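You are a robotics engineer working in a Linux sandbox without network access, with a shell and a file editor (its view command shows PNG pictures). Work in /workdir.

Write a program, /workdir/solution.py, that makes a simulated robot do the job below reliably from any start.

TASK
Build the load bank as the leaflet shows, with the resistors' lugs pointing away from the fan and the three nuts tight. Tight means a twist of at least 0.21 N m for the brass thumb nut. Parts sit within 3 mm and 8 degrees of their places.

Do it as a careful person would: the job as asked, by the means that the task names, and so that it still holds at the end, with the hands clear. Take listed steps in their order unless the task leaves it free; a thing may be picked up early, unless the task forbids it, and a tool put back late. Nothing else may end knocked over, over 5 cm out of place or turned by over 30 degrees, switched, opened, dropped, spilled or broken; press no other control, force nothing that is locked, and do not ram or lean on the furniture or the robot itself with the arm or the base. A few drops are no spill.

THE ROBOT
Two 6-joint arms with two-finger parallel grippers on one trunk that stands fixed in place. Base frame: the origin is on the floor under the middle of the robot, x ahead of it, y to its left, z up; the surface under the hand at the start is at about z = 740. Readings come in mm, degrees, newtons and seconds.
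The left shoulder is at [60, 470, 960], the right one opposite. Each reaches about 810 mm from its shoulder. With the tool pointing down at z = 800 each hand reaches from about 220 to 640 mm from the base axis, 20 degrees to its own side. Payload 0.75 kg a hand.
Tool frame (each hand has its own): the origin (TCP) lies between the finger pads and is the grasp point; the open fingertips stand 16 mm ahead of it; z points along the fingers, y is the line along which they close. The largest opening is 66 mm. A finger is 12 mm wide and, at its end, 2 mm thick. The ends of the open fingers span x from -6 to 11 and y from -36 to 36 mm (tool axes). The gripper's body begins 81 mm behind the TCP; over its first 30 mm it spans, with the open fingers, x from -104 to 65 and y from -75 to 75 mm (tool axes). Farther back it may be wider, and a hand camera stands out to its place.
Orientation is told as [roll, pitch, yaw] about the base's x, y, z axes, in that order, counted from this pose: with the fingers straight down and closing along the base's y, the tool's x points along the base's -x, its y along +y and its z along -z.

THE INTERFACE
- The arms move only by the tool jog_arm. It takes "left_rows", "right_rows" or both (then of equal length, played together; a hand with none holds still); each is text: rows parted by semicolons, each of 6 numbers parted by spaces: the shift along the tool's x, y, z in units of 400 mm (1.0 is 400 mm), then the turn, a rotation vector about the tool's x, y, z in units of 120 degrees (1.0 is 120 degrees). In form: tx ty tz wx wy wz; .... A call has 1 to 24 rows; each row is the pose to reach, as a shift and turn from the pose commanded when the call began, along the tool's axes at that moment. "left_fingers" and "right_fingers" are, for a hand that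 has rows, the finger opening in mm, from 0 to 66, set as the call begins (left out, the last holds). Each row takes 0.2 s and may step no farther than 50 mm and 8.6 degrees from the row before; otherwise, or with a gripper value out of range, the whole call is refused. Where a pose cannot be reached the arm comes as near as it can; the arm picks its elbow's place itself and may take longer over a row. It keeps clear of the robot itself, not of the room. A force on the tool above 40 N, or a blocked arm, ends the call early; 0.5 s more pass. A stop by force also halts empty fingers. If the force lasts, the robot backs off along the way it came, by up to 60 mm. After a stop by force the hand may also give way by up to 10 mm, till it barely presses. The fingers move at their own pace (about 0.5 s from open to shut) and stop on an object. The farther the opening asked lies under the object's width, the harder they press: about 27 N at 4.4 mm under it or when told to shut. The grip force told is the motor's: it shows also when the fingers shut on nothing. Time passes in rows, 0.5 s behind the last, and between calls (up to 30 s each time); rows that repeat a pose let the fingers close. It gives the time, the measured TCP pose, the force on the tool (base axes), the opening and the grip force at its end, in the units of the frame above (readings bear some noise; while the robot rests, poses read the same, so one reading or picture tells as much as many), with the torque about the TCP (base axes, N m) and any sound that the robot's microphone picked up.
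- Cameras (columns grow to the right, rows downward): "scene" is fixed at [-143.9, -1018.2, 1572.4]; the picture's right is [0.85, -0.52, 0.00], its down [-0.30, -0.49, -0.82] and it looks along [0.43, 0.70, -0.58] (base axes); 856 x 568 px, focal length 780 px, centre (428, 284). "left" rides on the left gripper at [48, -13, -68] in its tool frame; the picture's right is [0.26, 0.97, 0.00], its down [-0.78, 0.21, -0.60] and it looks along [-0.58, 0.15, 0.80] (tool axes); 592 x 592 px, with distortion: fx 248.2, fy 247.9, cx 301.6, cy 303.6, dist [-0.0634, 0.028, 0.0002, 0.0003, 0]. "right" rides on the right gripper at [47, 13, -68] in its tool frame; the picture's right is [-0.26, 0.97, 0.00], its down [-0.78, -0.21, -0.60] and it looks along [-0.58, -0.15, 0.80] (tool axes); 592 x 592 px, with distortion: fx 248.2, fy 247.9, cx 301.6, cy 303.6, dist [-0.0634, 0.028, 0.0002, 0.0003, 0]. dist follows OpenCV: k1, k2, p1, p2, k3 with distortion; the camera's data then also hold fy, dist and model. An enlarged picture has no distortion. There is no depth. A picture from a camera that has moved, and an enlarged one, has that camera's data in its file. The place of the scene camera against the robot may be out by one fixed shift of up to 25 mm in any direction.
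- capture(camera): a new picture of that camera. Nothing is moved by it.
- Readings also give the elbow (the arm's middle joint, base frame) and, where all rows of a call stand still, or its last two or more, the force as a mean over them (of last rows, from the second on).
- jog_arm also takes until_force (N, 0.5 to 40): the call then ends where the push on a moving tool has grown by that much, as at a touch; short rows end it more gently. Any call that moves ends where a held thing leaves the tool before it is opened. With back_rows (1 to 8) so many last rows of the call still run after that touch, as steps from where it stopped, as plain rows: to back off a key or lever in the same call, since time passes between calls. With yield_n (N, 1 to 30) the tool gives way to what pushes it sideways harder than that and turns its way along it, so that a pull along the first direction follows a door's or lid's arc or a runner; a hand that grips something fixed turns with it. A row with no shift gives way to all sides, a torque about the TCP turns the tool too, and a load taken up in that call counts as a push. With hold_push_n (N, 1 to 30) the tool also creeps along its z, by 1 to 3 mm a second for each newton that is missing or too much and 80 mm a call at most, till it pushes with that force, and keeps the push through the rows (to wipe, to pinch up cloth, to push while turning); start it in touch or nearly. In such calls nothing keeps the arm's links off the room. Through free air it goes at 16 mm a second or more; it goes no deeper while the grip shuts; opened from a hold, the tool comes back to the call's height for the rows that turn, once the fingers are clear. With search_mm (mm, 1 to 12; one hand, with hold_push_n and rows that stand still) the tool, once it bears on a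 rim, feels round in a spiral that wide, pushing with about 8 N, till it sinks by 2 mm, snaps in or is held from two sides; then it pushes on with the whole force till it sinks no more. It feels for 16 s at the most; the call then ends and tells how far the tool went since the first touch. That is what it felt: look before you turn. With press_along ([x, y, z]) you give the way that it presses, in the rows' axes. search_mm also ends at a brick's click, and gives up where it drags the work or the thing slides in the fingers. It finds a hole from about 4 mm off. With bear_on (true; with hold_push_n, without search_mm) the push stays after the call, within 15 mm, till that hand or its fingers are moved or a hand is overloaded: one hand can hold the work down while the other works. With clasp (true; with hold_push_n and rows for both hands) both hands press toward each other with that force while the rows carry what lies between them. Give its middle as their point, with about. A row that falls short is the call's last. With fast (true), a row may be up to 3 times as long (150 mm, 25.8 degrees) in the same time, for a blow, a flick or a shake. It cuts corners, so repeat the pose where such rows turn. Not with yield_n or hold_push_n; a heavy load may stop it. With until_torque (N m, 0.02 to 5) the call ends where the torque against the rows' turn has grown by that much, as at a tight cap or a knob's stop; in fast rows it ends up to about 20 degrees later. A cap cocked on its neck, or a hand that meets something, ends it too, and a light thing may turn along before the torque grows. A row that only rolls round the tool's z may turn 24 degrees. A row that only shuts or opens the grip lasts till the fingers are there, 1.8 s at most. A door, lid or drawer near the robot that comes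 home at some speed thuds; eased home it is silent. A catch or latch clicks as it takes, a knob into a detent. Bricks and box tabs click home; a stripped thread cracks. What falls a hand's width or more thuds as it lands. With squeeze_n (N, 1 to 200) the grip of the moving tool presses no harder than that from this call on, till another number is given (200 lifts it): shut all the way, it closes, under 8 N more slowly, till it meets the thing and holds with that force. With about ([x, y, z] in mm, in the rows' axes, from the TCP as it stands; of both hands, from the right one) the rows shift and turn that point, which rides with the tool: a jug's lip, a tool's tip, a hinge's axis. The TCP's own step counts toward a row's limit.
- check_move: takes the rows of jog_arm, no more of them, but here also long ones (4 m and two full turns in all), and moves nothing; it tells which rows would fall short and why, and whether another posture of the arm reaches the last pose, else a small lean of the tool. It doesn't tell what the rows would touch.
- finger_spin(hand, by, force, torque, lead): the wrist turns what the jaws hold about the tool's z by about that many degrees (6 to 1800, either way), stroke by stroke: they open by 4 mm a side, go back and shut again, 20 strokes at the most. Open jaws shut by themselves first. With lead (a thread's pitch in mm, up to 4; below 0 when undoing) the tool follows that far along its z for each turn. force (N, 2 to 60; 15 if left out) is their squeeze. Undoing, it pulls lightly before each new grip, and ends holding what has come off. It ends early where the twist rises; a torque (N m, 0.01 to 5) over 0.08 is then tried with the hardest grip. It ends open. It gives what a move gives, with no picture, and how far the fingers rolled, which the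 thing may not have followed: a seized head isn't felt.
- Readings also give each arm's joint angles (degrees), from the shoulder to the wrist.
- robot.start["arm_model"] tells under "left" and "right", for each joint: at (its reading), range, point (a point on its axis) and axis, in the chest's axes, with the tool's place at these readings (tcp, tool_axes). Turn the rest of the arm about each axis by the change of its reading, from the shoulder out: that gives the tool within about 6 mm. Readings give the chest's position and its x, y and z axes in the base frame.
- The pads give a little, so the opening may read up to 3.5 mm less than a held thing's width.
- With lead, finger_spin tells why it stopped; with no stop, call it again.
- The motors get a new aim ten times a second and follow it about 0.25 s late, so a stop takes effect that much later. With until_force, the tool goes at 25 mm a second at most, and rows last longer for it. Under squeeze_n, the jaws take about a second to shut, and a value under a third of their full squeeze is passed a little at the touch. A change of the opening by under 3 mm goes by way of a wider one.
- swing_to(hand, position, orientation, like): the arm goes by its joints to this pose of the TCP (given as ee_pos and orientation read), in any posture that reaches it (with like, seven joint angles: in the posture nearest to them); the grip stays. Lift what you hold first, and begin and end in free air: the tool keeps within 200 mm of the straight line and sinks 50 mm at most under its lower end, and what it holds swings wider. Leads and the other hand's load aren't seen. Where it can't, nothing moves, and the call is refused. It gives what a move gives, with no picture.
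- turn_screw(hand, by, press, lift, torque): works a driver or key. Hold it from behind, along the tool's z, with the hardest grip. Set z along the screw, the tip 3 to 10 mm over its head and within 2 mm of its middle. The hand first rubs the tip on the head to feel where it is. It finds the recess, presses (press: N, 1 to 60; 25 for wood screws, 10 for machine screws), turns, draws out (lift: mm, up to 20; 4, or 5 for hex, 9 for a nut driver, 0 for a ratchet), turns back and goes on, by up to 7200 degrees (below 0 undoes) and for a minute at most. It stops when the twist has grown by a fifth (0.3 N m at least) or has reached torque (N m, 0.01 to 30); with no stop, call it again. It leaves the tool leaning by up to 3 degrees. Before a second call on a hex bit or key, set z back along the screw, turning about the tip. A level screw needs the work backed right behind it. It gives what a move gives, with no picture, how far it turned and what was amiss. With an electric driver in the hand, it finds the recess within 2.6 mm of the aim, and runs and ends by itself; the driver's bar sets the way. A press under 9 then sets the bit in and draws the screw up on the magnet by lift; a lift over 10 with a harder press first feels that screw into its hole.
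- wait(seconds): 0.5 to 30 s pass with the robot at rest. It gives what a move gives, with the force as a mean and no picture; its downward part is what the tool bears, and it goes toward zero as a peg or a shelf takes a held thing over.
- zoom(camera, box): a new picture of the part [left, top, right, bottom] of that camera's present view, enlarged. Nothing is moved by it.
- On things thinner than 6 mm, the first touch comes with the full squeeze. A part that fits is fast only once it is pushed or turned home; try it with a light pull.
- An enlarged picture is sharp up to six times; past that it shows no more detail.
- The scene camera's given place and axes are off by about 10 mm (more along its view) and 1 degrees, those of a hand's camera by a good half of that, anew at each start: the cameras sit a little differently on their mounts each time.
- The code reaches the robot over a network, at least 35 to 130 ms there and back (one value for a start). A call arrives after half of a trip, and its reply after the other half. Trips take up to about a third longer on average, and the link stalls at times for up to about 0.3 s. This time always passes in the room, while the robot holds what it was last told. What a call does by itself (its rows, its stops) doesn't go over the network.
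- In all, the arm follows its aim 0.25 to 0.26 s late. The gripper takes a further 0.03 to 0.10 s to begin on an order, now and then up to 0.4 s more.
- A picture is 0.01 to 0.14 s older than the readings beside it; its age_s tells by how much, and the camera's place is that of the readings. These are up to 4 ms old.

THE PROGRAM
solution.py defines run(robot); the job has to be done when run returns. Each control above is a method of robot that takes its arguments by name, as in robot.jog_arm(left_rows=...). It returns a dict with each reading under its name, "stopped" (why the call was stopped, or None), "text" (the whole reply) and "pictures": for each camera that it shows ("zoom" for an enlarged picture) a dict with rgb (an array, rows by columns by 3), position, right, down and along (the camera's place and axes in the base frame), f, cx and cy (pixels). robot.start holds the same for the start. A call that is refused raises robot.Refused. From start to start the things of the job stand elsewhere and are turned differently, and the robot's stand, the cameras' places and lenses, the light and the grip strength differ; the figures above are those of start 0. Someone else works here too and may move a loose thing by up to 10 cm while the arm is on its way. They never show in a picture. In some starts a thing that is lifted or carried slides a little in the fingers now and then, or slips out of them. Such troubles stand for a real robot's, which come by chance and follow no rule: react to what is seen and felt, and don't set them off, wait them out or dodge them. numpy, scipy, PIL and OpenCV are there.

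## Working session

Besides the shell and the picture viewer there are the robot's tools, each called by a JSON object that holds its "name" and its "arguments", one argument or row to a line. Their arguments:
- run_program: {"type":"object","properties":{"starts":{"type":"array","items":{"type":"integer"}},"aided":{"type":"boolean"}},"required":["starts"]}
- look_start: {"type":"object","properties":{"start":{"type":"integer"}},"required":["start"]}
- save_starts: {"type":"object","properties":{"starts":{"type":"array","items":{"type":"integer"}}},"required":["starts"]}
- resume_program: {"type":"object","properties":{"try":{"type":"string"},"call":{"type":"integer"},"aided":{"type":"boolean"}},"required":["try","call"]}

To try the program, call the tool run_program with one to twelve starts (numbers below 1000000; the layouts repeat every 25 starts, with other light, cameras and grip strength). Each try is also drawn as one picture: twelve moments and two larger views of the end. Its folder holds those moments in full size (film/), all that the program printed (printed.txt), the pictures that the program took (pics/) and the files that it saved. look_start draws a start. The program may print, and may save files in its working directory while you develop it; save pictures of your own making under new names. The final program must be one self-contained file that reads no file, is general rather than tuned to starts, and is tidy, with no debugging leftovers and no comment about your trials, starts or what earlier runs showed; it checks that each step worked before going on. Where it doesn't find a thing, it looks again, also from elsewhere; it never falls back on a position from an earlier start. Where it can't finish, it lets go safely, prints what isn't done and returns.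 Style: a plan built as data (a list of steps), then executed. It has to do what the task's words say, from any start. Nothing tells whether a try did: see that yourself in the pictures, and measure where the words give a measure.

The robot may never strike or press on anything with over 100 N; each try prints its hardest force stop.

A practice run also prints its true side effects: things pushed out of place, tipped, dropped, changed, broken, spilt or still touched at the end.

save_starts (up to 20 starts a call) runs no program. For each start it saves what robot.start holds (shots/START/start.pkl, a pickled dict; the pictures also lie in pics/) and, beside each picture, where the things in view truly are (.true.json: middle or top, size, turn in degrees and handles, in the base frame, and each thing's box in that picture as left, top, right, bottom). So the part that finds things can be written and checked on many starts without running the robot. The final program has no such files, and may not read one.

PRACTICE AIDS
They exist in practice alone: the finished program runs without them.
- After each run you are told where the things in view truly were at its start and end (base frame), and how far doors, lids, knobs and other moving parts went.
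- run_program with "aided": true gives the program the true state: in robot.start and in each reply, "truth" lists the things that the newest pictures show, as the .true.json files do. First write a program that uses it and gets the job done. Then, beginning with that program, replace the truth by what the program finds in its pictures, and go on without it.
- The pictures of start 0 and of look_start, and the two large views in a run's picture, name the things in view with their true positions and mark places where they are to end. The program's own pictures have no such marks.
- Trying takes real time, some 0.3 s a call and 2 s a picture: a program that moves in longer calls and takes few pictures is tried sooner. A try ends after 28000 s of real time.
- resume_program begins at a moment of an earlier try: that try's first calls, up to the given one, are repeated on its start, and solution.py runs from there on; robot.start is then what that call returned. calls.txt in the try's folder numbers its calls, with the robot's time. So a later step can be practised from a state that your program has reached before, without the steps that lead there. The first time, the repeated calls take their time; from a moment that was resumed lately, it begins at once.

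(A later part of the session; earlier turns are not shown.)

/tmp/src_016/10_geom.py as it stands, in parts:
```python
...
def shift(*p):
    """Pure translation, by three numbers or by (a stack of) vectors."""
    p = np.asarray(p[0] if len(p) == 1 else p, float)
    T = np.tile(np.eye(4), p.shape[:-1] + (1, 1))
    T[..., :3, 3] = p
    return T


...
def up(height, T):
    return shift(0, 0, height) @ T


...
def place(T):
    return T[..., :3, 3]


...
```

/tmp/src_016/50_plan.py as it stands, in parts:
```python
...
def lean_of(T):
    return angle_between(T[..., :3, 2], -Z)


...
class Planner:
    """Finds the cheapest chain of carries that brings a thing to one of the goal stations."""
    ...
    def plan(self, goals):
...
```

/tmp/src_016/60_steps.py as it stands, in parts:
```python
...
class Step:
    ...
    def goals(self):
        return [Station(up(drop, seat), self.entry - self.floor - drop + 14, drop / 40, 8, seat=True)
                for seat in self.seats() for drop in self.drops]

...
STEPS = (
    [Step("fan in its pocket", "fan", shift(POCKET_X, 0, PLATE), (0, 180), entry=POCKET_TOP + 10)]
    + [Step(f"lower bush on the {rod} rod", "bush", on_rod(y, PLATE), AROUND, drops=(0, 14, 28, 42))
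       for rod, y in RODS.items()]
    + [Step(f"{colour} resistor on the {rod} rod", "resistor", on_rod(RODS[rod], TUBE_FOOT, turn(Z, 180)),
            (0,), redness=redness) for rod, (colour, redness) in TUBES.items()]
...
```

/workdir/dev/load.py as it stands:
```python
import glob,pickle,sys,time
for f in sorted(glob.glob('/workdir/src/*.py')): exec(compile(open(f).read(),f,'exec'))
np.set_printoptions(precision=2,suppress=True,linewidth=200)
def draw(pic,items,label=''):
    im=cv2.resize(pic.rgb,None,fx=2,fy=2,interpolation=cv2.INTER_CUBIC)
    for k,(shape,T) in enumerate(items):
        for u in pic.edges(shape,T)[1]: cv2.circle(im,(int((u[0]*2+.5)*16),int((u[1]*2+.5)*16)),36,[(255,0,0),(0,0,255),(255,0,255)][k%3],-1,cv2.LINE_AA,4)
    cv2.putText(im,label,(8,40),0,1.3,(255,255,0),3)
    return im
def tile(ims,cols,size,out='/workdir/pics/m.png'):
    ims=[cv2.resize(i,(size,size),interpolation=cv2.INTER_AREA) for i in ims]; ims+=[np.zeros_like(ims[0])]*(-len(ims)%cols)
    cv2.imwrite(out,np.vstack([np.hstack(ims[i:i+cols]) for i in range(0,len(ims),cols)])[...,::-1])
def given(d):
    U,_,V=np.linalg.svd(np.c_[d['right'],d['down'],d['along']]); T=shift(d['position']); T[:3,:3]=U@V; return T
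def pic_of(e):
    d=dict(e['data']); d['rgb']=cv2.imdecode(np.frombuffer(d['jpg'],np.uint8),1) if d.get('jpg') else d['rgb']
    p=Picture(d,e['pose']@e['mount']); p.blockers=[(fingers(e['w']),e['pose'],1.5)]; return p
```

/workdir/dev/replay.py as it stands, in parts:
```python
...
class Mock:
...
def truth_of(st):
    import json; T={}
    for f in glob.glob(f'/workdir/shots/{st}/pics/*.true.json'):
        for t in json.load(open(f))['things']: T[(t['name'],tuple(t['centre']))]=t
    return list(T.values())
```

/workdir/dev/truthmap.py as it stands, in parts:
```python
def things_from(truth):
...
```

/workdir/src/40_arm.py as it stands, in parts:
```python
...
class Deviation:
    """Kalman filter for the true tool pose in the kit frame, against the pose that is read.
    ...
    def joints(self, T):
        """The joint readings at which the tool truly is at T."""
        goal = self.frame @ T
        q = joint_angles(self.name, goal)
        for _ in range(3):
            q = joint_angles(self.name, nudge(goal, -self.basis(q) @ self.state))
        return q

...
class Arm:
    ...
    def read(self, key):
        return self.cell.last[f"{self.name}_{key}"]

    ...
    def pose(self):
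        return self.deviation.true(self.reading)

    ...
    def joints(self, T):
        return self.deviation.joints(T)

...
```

```bash
cd /workdir && cat src/85_nuts.py src/90_job.py dev/logs.py; cat dev/a19.py
```

```text
# ======================================================================================
# Turning the nuts.
# ======================================================================================

TIGHT, AMPLE = 0.21, 0.30  # N m: what the job asks for, and where the hand stops turning
NUT_OPENING, ROLL = 37.0, 161.0  # the fingers' opening, and how far the wrist rolls either way


class Nut:
    """A nut on its rod, and the hand that turns it. The hand turns by its last joint alone; for
    a far rod it leans, and the pads rock on the nut's rim."""

    def __init__(self, cell, thing):
        self.cell, self.thing, self.step = cell, thing, thing.step
        options = []
        for arm, lean in itertools.product(cell.arms, range(25)):
            away = heading(thing.middle - apply(inv(arm.deviation.frame), SHOULDER[arm.name]))
            R = turn(Z, away) @ turn(Y, -lean) @ DOWN
            q = arm.joints(shift(thing.middle) @ R @ shift(0, 0, -GRIP[2]))
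            options.append((strain(q) + np.square(lean / 11) + 0.2 * (arm is not cell.active), arm, R, lean))
        _, self.arm, self.attitude, self.lean = min(options, key=lambda option: option[0])
        self.free = []  # twist readings while it runs freely

    @property
    def gap(self):
        return place(self.thing.pose)[2] - self.step.floor

    def window(self):
        """How far past the middle of the rim the fingertips belong, and the slack in that:
        both have to be on the rim, and neither on the bar."""
        sine, cosine = np.sin(np.radians(self.lean)), np.cos(np.radians(self.lean))
        least, most = max(0.5, 14 * sine - 5 * cosine + 2), min(7, (max(self.gap, 0) + 9.7 - 21 * sine) / cosine)
        return (least + most) / 2, np.clip((most - least) / 2 - 0.8, 0.9, 1.8)

    def tool(self, roll):
        """The pose with the fingertips round the nut."""
        middle = place(self.thing.pose) + (HUB + NUT_HEIGHT) / 2 * Z
        return shift(middle) @ self.attitude @ turn(Z, roll) @ shift(0, 0, self.window()[0] - GRIP[2])

    def measure(self):
        """Finds the nut against the hand."""
        fit = self.cell.sight(self.arm, self.thing, 7)
        if fit.quality < 0.4:
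            raise Stopped("the nut cannot be made out")
        self.thing.pose = shift(apply(fit.pose, (0, 0, NUT_HEIGHT)) - NUT_HEIGHT * Z)

    def approach(self):
        """Brings the open fingers down round the nut."""
        arm, cell = self.arm, self.cell
        cell.travel(arm, arm.joints(self.tool(-ROLL) @ shift(0, 0, -36)), NUT_OPENING + 6)
        arm.register(arm.picture(), BASE)
        self.measure()
        above = self.tool(-ROLL) @ shift(0, 0, -16)
        arm.line(above)
        arm.settle(above, (2, 2, 3, 1.5, 1.5, 5), tries=4)
        arm.plunge(place(arm.pose)[2] - place(self.tool(-ROLL))[2] - 2)

    def grip(self, roll):
        """Rolls the open hand round, centres it on the nut and shuts it."""
        arm = self.arm
        arm.trim((arm.joints(self.tool(roll)) - arm.q) * np.eye(6)[5])
        for _ in range(3):
            self.measure()
            before = arm.pose
            left = arm.settle(self.tool(roll), (0.8, 0.8, self.window()[1], 1.5, 1.5, 6), GRIP[2] * Z, tries=8)
            if left < 1.5 and norm(place(arm.pose) - place(before)) < 6:
                break
        if left > 2.5:
            raise Stopped("the hand cannot be centred on the nut")
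        if arm.way[:5].any():
            arm.trim()
        arm.fingers(0)
        self.cell.note("nut grip", arm, gap=self.gap, left=left, force=arm.read("gripper_force"), lean=self.lean)
        if not 24 < arm.width < 31:
            raise Stopped("the fingers did not shut on the nut")

    def stroke(self, press):
        """Turns the nut by the wrist's whole range, or until it is tight: the twist is ample, or
        the fingers ride over the knurl. Gives the greatest twist that it bore."""
        arm, turned, twists = self.arm, 0.0, [0.0]
        self.grip(-ROLL)
        width = arm.width
        if press:
            arm.plunge(press)
        while turned < 2 * ROLL:
            free = np.median(self.free + [0.08, 0.08])
            angle = 7 if max(twists[-3:]) > 0.09 or turned < 14 and self.gap < 1.7 else 22 if self.gap < 2.3 else 81
            arm.roll(min(angle, 2 * ROLL - turned))
            turned += angle
            twists.append(arm.twist - free)
            if twists[-1] < 0.07:
                self.free.append(arm.twist)
            rides = max(twists) > TIGHT - 0.04 and twists[-1] < max(twists) - 0.11
            if np.mean(twists[-2:]) > AMPLE or twists[-1] > AMPLE + 0.05 or rides or arm.width < width - 2.6:
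                break
        self.cell.note("stroke", arm, twists=np.array(twists), free=free, off=difference(arm.pose, self.tool(0))[:3])
        arm.fingers(NUT_OPENING)
        return max(twists)

    def back_off(self):
        self.grip(ROLL)
        self.arm.roll(-200)
        self.arm.fingers(NUT_OPENING)

    def screw(self):
        """Runs the nut down and pulls it tight. Tells whether it is seated and tight."""
        self.approach()
        gaps, best, pulls = [], 0.0, 0
        while len(gaps) < 22 and pulls < 3 and best < AMPLE - 0.03:
            idle = len(gaps) >= 3 and gaps[-3] - self.gap < 0.7
            twist = self.stroke(press=4 if idle and self.gap > 2 else 2 if self.gap > 6.2 and len(gaps) < 2 else 0)
            gaps.append(self.gap)
            if twist > TIGHT - 0.04 and self.gap > 2.8:
                self.back_off()
            elif twist > TIGHT - 0.04:
                best, pulls = max(best, twist), pulls + 1
        self.arm.fingers(NUT_OPENING + 6)
        self.arm.line(up(14, self.arm.pose) @ shift(0, 0, -10))
        self.cell.note("nut done", self.arm, best=best, gap=self.gap)
        return best > TIGHT + 0.02


# ======================================================================================
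# Working through the steps.
# ======================================================================================

class Builder(Handler):
    """Does the steps one by one, and deals with what goes wrong on the way."""

    def __init__(self, robot):
        super().__init__(robot)
        self.tight, self.in_reach, self.carry_on = set(), {}, None

    def planner(self, thing, things=None):
        return Planner(self.arms, self.things if things is None else things, thing, self.failures)

    def candidates(self, step):
        """The loose things that suit a step, in groups: first those that need no turning over."""
        fitting = [thing for thing in self.loose if thing.kind is step.kind]
        if step.redness is not None and fitting:
            return [[min(fitting, key=lambda thing: abs(thing.redness - step.redness))]]
        level = [thing for thing in fitting if thing.pose[2, 2] * step.seat[2, 2] > 0.4]
        return [level, [thing for thing in fitting if thing not in level]]

    def choose(self, step):
        """The next carry toward a step: of its own part, or of a thing that is in the way."""
        if self.lacking(step.kind) and (step.redness is not None or not self.candidates(step)[0]):
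            self.seek(step.kind)
        if step.redness is not None:
            self.study_resistors()
            if self.lacking(step.kind):
                raise Stuck("a resistor cannot be found")
        groups = self.candidates(step)
        for thing in self.loose:
            if gap(step.kind.shape, step.seat, thing.shape, thing.pose) < 3 and not any(thing in g for g in groups):
                return self.planner(thing).aside([place(step.seat)]), None
        for group in groups:
            legs = [leg for leg in (self.planner(thing).plan(step.goals()) for thing in group) if leg]
            if legs:
                return min(legs, key=lambda leg: leg.cost - 3 * (leg.thing.rise > 45)), step.goals()
        for thing in (thing for group in groups for thing in group):
            points = thing.middle, place(step.seat)
            near = sorted((min(norm(other.middle - p) for p in points), k) for k, other in enumerate(self.loose))
            for other in (self.loose[k] for distance, k in near if 0 < distance < 170):
                if self.planner(thing, [t for t in self.things if t is not other]).plan(step.goals()):
                    leg = self.planner(other).aside(points)
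                    if leg:
                        return leg, None
        return None, None

    def early_leg(self, step):
        """A carry that fetches a part which the growing stack would shut in, or None."""
        later = STEPS[STEPS.index(step) + 1:]
        for thing in self.loose:
            uses = [s for s in later if s.kind is thing.kind
                    and (s.seat[2, 2] > 0) == (thing.pose[2, 2] > -0.4 or thing.kind.name != "bush")]
            key = tuple((thing.middle / 12).round())
            if not uses or thing.middle[0] < -170 or abs(thing.middle[1]) > 290 or key in self.in_reach:
                continue
            stack = [Thing(s.kind, s.seat) for s in STEPS[:STEPS.index(uses[-1])]]
            self.in_reach[key] = self.planner(thing, stack).aside()
            if self.in_reach[key] is None or self.in_reach[key].cost > 6:
                leg = self.planner(thing).aside([(x, 0, 0) for x in (0, 100)])
                if leg:
                    del self.in_reach[key]
                    return leg
        return None

    def carry(self, leg, goals, step):
        """Looks at the thing from above, takes it, and builds it in or sets it down."""
        arm, thing = leg.arm, leg.thing
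        self.note("leg", arm, name=thing.kind.name, lean=(lean_of(thing.pose @ leg.grasp), lean_of(leg.station.pose @ leg.grasp)), seat=leg.station.seat, station=leg.station.pose, cost=leg.cost, pick=thing.pose)
        known = [(other, other.pose) for other in self.things]
        if self.look_at(thing.middle, 240, heading((thing.pose @ leg.grasp)[:3, 1]) - 90, [arm]):
            self.notice(arm, thing.middle, 150)
        if thing not in self.things:
            return self.seek(thing.kind, thing.middle)
        if len(known) != len(self.things) or any(other.pose is not pose for other, pose in known):
            leg = self.planner(thing).plan(goals) if goals else self.planner(thing).solve([leg.station])
        origin = thing.pose
        if leg is None or not self.take(leg):
            return None
        self.carry_on = leg, origin
        if not leg.station.seat:
            self.set_down(leg.arm, leg.station)
        elif any(thing in group for group in self.candidates(step)) and self.put_in(leg, step):
            if not self.inspect(step, thing, leg.arm) and thing not in self.things:
                self.seek(thing.kind, thing.middle)
        else:
            self.put_away(leg, origin)

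    def recover(self, step, trouble):
        """Gets the hand clear after a bump or a slip, and looks what has become of things."""
        arm = self.active
        print(f"{step.title}: {str(trouble)[:70]}; looking again")
        thing, where = arm.held, apply(arm.pose, GRIP)
        if isinstance(trouble, Slipped):
            arm.held = None
            self.things.remove(thing)
        elif thing is None and 8 < arm.width and arm.read("gripper_force") > 5:
            arm.fingers(arm.width + 11)
        if arm.held is not None:
            thing.pose = arm.pose @ arm.in_hand
            arm.line(up(min(thing.rise, 30 if thing.rise <= 45 else 150), arm.pose), 6)
            self.failures.append(self.carry_on[0].station.pose @ self.carry_on[0].grasp)
            return self.put_away(*self.carry_on)
        arm.follow(arm.spaced(np.array([arm.q, self.raised(arm, arm.pose, self.lowest(arm, arm.pose) + 30)]), 8))
        if thing is not None and thing.kind is step.kind and norm((where - place(step.seat))[:2]) < 100:
            thing.pose = up(8 * step.tighten, step.seat)
            self.things.append(thing)
            self.inspect(step, thing)
        if thing is not None:
            self.seek(thing.kind, where)

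    def built(self, step):
        return next((thing for thing in self.things if thing.step is step), None)

    def advance(self, step):
        """Does the next thing toward a step."""
        if self.built(step):
            if Nut(self, self.built(step)).screw():
                self.tight.add(step.title)
            return
        for thing in self.loose:
            if thing.kind is step.kind and step.is_met_by(thing.pose) and self.inspect(step, thing):
                return
        leg, goals = self.early_leg(step), None
        if leg is None:
            leg, goals = self.choose(step)
        if leg is None:
            raise Stuck(f"no {step.kind.name} can be found and brought to its place")
        self.carry(leg, goals, step)

    def is_done(self, step):
        return self.built(step) is not None and (not step.tighten or step.title in self.tight)

    def do(self, step):
        self.note("step", self.arms[0], title=step.title)
        trouble = None
        for _ in range(16):
            try:
                if trouble is not None:
                    self.recover(step, trouble)
                    trouble = None
                if self.is_done(step):
                    return
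                self.advance(step)
            except Stopped as new:
                trouble = new
        if not self.is_done(step):
            raise Stuck("it did not work out in many tries")

    def finish(self):
        """Leaves the hands empty and clear."""
        for _ in range(4):
            try:
                arm = self.active
                if arm is not None and arm.held is not None:
                    self.put_away(*self.carry_on)
                if arm is not None:
                    self.park(arm)
                return
            except Slipped:
                self.active.held = None
            except Stopped:
                continue


def run(robot):
    builder = Builder(robot)
    try:
        builder.wake()
        builder.survey()
        for step in STEPS:
            builder.do(step)
    except (Stuck, Stopped, robot.Refused) as reason:
        print(f"Giving up: {reason}")
    builder.finish()
    left = [step.title for step in STEPS if not builder.is_done(step)]
    print("Not done: " + "; ".join(left) if left else "The load bank is built and its nuts are tight.")

import pickle,time,traceback,base64
np.set_printoptions(precision=2,suppress=True,linewidth=200)
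LOG=[]; TAG=['']; CALLS=[0]; _call=Cell.call
def _note(s,kind,arm,**k):
    d=arm.deviation
    if kind=='step': TAG[0]=k['title']; save_state(s,'%02d'%[x.title for x in STEPS].index(k['title']),k['title'])
    if kind=='picture': k['data']=dict(k['data'],rgb=None,jpg=cv2.imencode('.jpg',np.asarray(k['data']['rgb'],np.uint8),[1,88,cv2.IMWRITE_JPEG_SAMPLING_FACTOR,cv2.IMWRITE_JPEG_SAMPLING_FACTOR_444])[1].tobytes())
    if kind=='leg': k['things']=[(t.kind.name,t.pose,t.step is not None) for t in s.things]
    LOG.append(dict(kind=kind,tag=TAG[0],h=arm.name,t=s.last['clock'],call=CALLS[0],reading=arm.reading,command=arm.command,mount=arm.mount,w=arm.width,F=arm.read('force'),M=arm.read('wrist_torque'),pose=arm.pose,frame=d.frame,truth=s.last.get('truth') if kind=='picture' else None,**k))
Cell.note=_note
def _counted(s,control,**k):
    CALLS[0]+=1; r=_call(s,control,**k); t=r.get('text','')
    if r.get('stopped') or 'sound' in t or 'heard' in t: LOG.append(dict(kind='event',tag=TAG[0],h='-',t=r['clock'],call=CALLS[0],what=str(r.get('stopped'))[:160]+'|'+' '.join(l for l in t.split('\n') if 'sound' in l or 'heard' in l)[:90]))
    return r
Cell.call=_counted
def save_state(c,name,title):
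    st=dict(call=CALLS[0],active=c.active and c.active.name,title=title,tight=c.tight,failures=c.failures,looks=c.looks,in_reach=list(c.in_reach),
      things=[(t.kind.name,t.pose,None if t.step is None else STEPS.index(t.step),t.lugs,t.tints) for t in c.things],
      arms={a.name:dict(dev=dict(a.deviation.__dict__),mount=a.mount,command=a.command,way=a.way,board=a.board,lens={k:v for k,v in c.robot.start['pictures'][a.name].items() if k!='rgb'}) for a in c.arms})
    pickle.dump(st,open('state_%s.pkl'%name,'wb'))
def restore(robot,st):
    CALLS[0]=st['call']
    robot.start['pictures']={h:dict(a['lens'],rgb=np.zeros((592,592,3),np.uint8)) for h,a in st['arms'].items()}
    c=Builder(robot); c.tight,c.failures,c.looks=st['tight'],st['failures'],st['looks']; c.in_reach=dict.fromkeys(st['in_reach'])
    for k,p,s,lugs,tints in st['things']: t=Thing(KINDS[k],p); t.step=None if s is None else STEPS[s]; t.lugs,t.tints=lugs,tints; c.things.append(t)
    for a in c.arms:
        d=st['arms'][a.name]; a.deviation.__dict__.update(d['dev']); a.mount,a.command,a.way,a.board=d['mount'],d['command'],d['way'],d['board']
        if st['active']==a.name: c.active=a
    return c
_run=run
def run(robot):
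    try:
        if 'STATE' in globals():
            st=pickle.loads(base64.b64decode(STATE)); c=restore(robot,st); k=[x.title for x in STEPS].index(st['title'])
            try:
                for step in STEPS[k:k+globals().get('COUNT',99)]: c.do(step)
            except Stuck as e: print('stuck',e)
            c.finish()
        else: _run(robot)
    except Exception: print(traceback.format_exc()[-700:])
    finally:
        pickle.dump(LOG,open('log.pkl','wb'))
        print('steps',[int(e['t']) for e in LOG if e['kind']=='step'],'legs',sum(e['kind']=='leg' for e in LOG),'events',[(int(e['t']),e['what'][:14]+e['what'][e['what'].index('|'):][:22]) for e in LOG if e['kind']=='event'][:8],'nuts',[round(float(e['best']),2) for e in LOG if e['kind']=='nut done'])
exec(open('/workdir/dev/replay.py').read()); exec(open('/workdir/dev/truthmap.py').read())
c=Mock('008_start0')
for st in map(int,sys.argv[1:]):
    B,things=things_from(truth_of(st)); print('start',st,B,len(things))
    for a in c.arms.values(): a.deviation=Deviation(a.name,shift(B))
    for step in STEPS:
        out=''; t=time.time()
        cand=[x for x in things if x.kind is step.kind and x.step is None and (step.kind.name!='bush' or (x.pose[2,2]>0)==(step.seat[2,2]>0))]
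        for n in range(4):
            legs=[l for l in(Planner(c.arms.values(),things,x).plan(step.goals()) for x in cand) if l]
            if not legs: out+=' NONE'; break
            l=min(legs,key=lambda l:l.cost); cand=[l.thing]; T=l.station.pose@l.grasp
            out+=' | %s c%.1f lean%.0f/%.0f az%.0f o%.0f %s'%(l.arm.name[0],l.cost,lean_of(l.thing.pose@l.grasp),lean_of(T),heading(-T[:3,0]),l.opening,'drop%.0f'%(l.station.pose-step.seat)[2,3] if l.station.seat else place(l.station.pose)[:2].round())
            l.thing.pose=l.station.pose
            if l.station.seat: l.thing.pose=step.seat; l.thing.step=step; break
        print(' ',step.title[:22].ljust(22),'%4.1fs'%(time.time()-t),out)
```

```bash
cd /workdir && cat dev/replay.py dev/truthmap.py | head -60; sed -i 's/c.arms.values()/c.arms/g' dev/a19.py; timeout 500 python3 dev/a19.py 1 2 2>&1 | tail -40
```

```text
exec(open('/workdir/dev/load.py').read())
class Mock:
    def __init__(s,run):
        s.L=pickle.load(open(f'/workdir/runs/{run}/log.pkl','rb')); s.frame=np.eye(4); s.last={'pictures':{}}; s.arms={}
        for h in('left','right'):
            e=[e for e in s.L if e['h']==h and e['kind']=='picture'][0]; s.set(e); s.last['pictures'][h]=e['data']; s.arms[h]=Arm(s,h)
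    def set(s,e):
        h=e['h']; T=e['reading']; s.last[h+'_ee_pos']=place(T); s.last[h+'_orientation']=Rotation.from_matrix((T@DOWN)[:3,:3]).as_euler('xyz',degrees=True); s.last[h+'_width']=e['w']
        if h in s.arms: a=s.arms[h]; a.mount=e['mount']; a.deviation.drift(a.q); return a
    def note(s,*a,**k): pass
def truth_of(st):
    import json; T={}
    for f in glob.glob(f'/workdir/shots/{st}/pics/*.true.json'):
        for t in json.load(open(f))['things']: T[(t['name'],tuple(t['centre']))]=t
    return list(T.values())

def things_from(truth):
    B=np.array([t for t in truth if 'bank base' in t['name']][0]['centre'])-(0,0,70); out=[]
    for t in truth:
        k=[k for k in KINDS if k in t['name']]
        if not k: continue
        k=KINDS[k[0]]; tilt=t.get('tilt') or 0; mid=np.array([0,0,k.shape.middle[2]]); yaw=t['yaw']-90
        R=turn(X,180) if tilt>150 else turn(Y,-tilt) if tilt>5 else turn(Z,yaw)
        T=shift(np.array(t['centre'])-B)@R@shift(-mid); low=apply(T,k.shape.corners)[:,2].min()
        if tilt<5: T=shift(0,0,min((0,-8,12,10,20,120,126),key=lambda z:abs(z-low))-low)@T
        out.append(Thing(k,T))
    return B,out
start 1 [520. -90. 748.] 14
Traceback (most recent call last):
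  File "/workdir/dev/a19.py", line 5, in <module>
    for a in c.arms: a.deviation=Deviation(a.name,shift(B))
                                           ^^^^^^
AttributeError: 'str' object has no attribute 'name'
```

```bash
cd /workdir && cat > dev/a19.py <<'E'
exec(open('/workdir/dev/replay.py').read()); exec(open('/workdir/dev/truthmap.py').read())
c=Mock('008_start0'); arms=[c.arms['right'],c.arms['left']]
for st in map(int,sys.argv[1:]):
    B,things=things_from(truth_of(st)); print('start',st,B,len(things))
    for a in arms: a.deviation=Deviation(a.name,shift(B))
    for step in STEPS:
        out=''; t=time.time()
        cand=[x for x in things if x.kind is step.kind and x.step is None and (step.kind.name!='bush' or (x.pose[2,2]>0)==(step.seat[2,2]>0))]
        for n in range(4):
            legs=[l for l in(Planner(arms,things,x).plan(step.goals()) for x in cand) if l]
            if not legs: out+=' NONE'; break
            l=min(legs,key=lambda l:l.cost); cand=[l.thing]; T=l.station.pose@l.grasp; P=l.thing.pose@l.grasp
            el=[l.arm.joints(x)[2] for x in (P,up(l.thing.rise,P),T,up(l.station.rise,T))]
            out+=' | %s c%.1f lean%.0f/%.0f el%.0f,%.0f,%.0f,%.0f %s'%(l.arm.name[0],l.cost,lean_of(P),lean_of(T),*el,'drop%.0f'%(l.station.pose-step.seat)[2,3] if l.station.seat else place(l.station.pose)[:2].round())
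            l.thing.pose=l.station.pose
            if l.station.seat: l.thing.pose=step.seat; l.thing.step=step; break
        print(' ',step.title[:22].ljust(22),'%4.1fs'%(time.time()-t),out)
E
timeout 560 python3 dev/a19.py 1 2 2>&1 | tail -40
```

```text
start 1 [520. -90. 748.] 14
  fan in its pocket       1.0s  | r c11.5 lean38/38 el34,32,64,63 [  45. -175.] | r c1.8 lean23/23 el90,89,41,38 drop0
  lower bush on the left  1.3s  | r c1.2 lean30/30 el69,69,59,51 drop14
  lower bush on the midd  1.4s  | r c1.1 lean30/30 el63,64,79,73 drop14
  lower bush on the righ  4.6s  | l c3.6 lean0/0 el117,116,58,57 [-150.   95.] | r c1.1 lean8/8 el64,63,75,67 drop42
  green resistor on the   0.5s  | r c0.8 lean30/30 el61,58,71,57 drop0
  brown resistor on the   0.5s  | r c1.7 lean45/45 el56,55,77,68 drop0
  black resistor on the   0.5s  | l c2.6 lean8/8 el99,96,63,60 [-150.   95.] | r c0.1 lean8/8 el62,59,73,56 drop0
  upper bush on the left  2.5s  | r c1.5 lean23/23 el111,110,60,54 drop0
  upper bush on the midd  3.5s  | r c1.2 lean15/15 el104,103,65,59 drop0
  upper bush on the righ  2.3s  | r c0.8 lean0/0 el112,110,62,56 drop0
  tie bar over the rods   0.9s  | l c4.1 lean52/52 el58,59,40,38 drop0
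  nut tight on the left   0.2s  | r c0.6 lean22/22 el75,75,57,55 drop8
  nut tight on the middl  0.1s  | r c0.4 lean15/15 el113,113,64,62 drop8
  nut tight on the right  0.0s  | r c0.2 lean0/0 el128,128,59,56 drop8
start 2 [520.  10. 748.] 14
  fan in its pocket       0.2s  | r c3.8 lean52/52 el83,83,45,45 drop0
  lower bush on the left  1.9s  | l c1.0 lean30/30 el74,74,86,80 drop14
  lower bush on the midd  1.4s  | r c1.6 lean37/38 el62,63,64,58 drop14
  lower bush on the righ  0.6s  | l c2.7 lean45/45 el117,118,63,60 drop14
  green resistor on the   0.4s  | l c0.4 lean22/23 el101,98,73,58 drop0
  brown resistor on the   0.6s  | r c1.2 lean38/37 el97,97,64,56 drop0
  black resistor on the   0.4s  | l c5.6 lean45/45 el41,39,78,77 [-150.  -55.] | r c0.4 lean23/22 el94,91,70,54 drop0
  upper bush on the left  1.7s  | r c2.7 lean45/45 el68,69,57,53 drop0
  upper bush on the midd  1.4s  | r c1.7 lean30/30 el75,75,61,56 drop0
  upper bush on the righ  1.3s  | r c1.4 lean23/23 el81,81,66,61 drop0
  tie bar over the rods   0.1s  | l c1.6 lean30/30 el63,63,53,49 drop0
  nut tight on the left   0.2s  | l c0.4 lean15/15 el72,71,60,57 drop8
  nut tight on the middl  0.0s  | l c0.6 lean17/30 el87,87,65,63 drop8
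  nut tight on the right  0.0s  | r c0.5 lean23/23 el89,88,66,64 drop8
```

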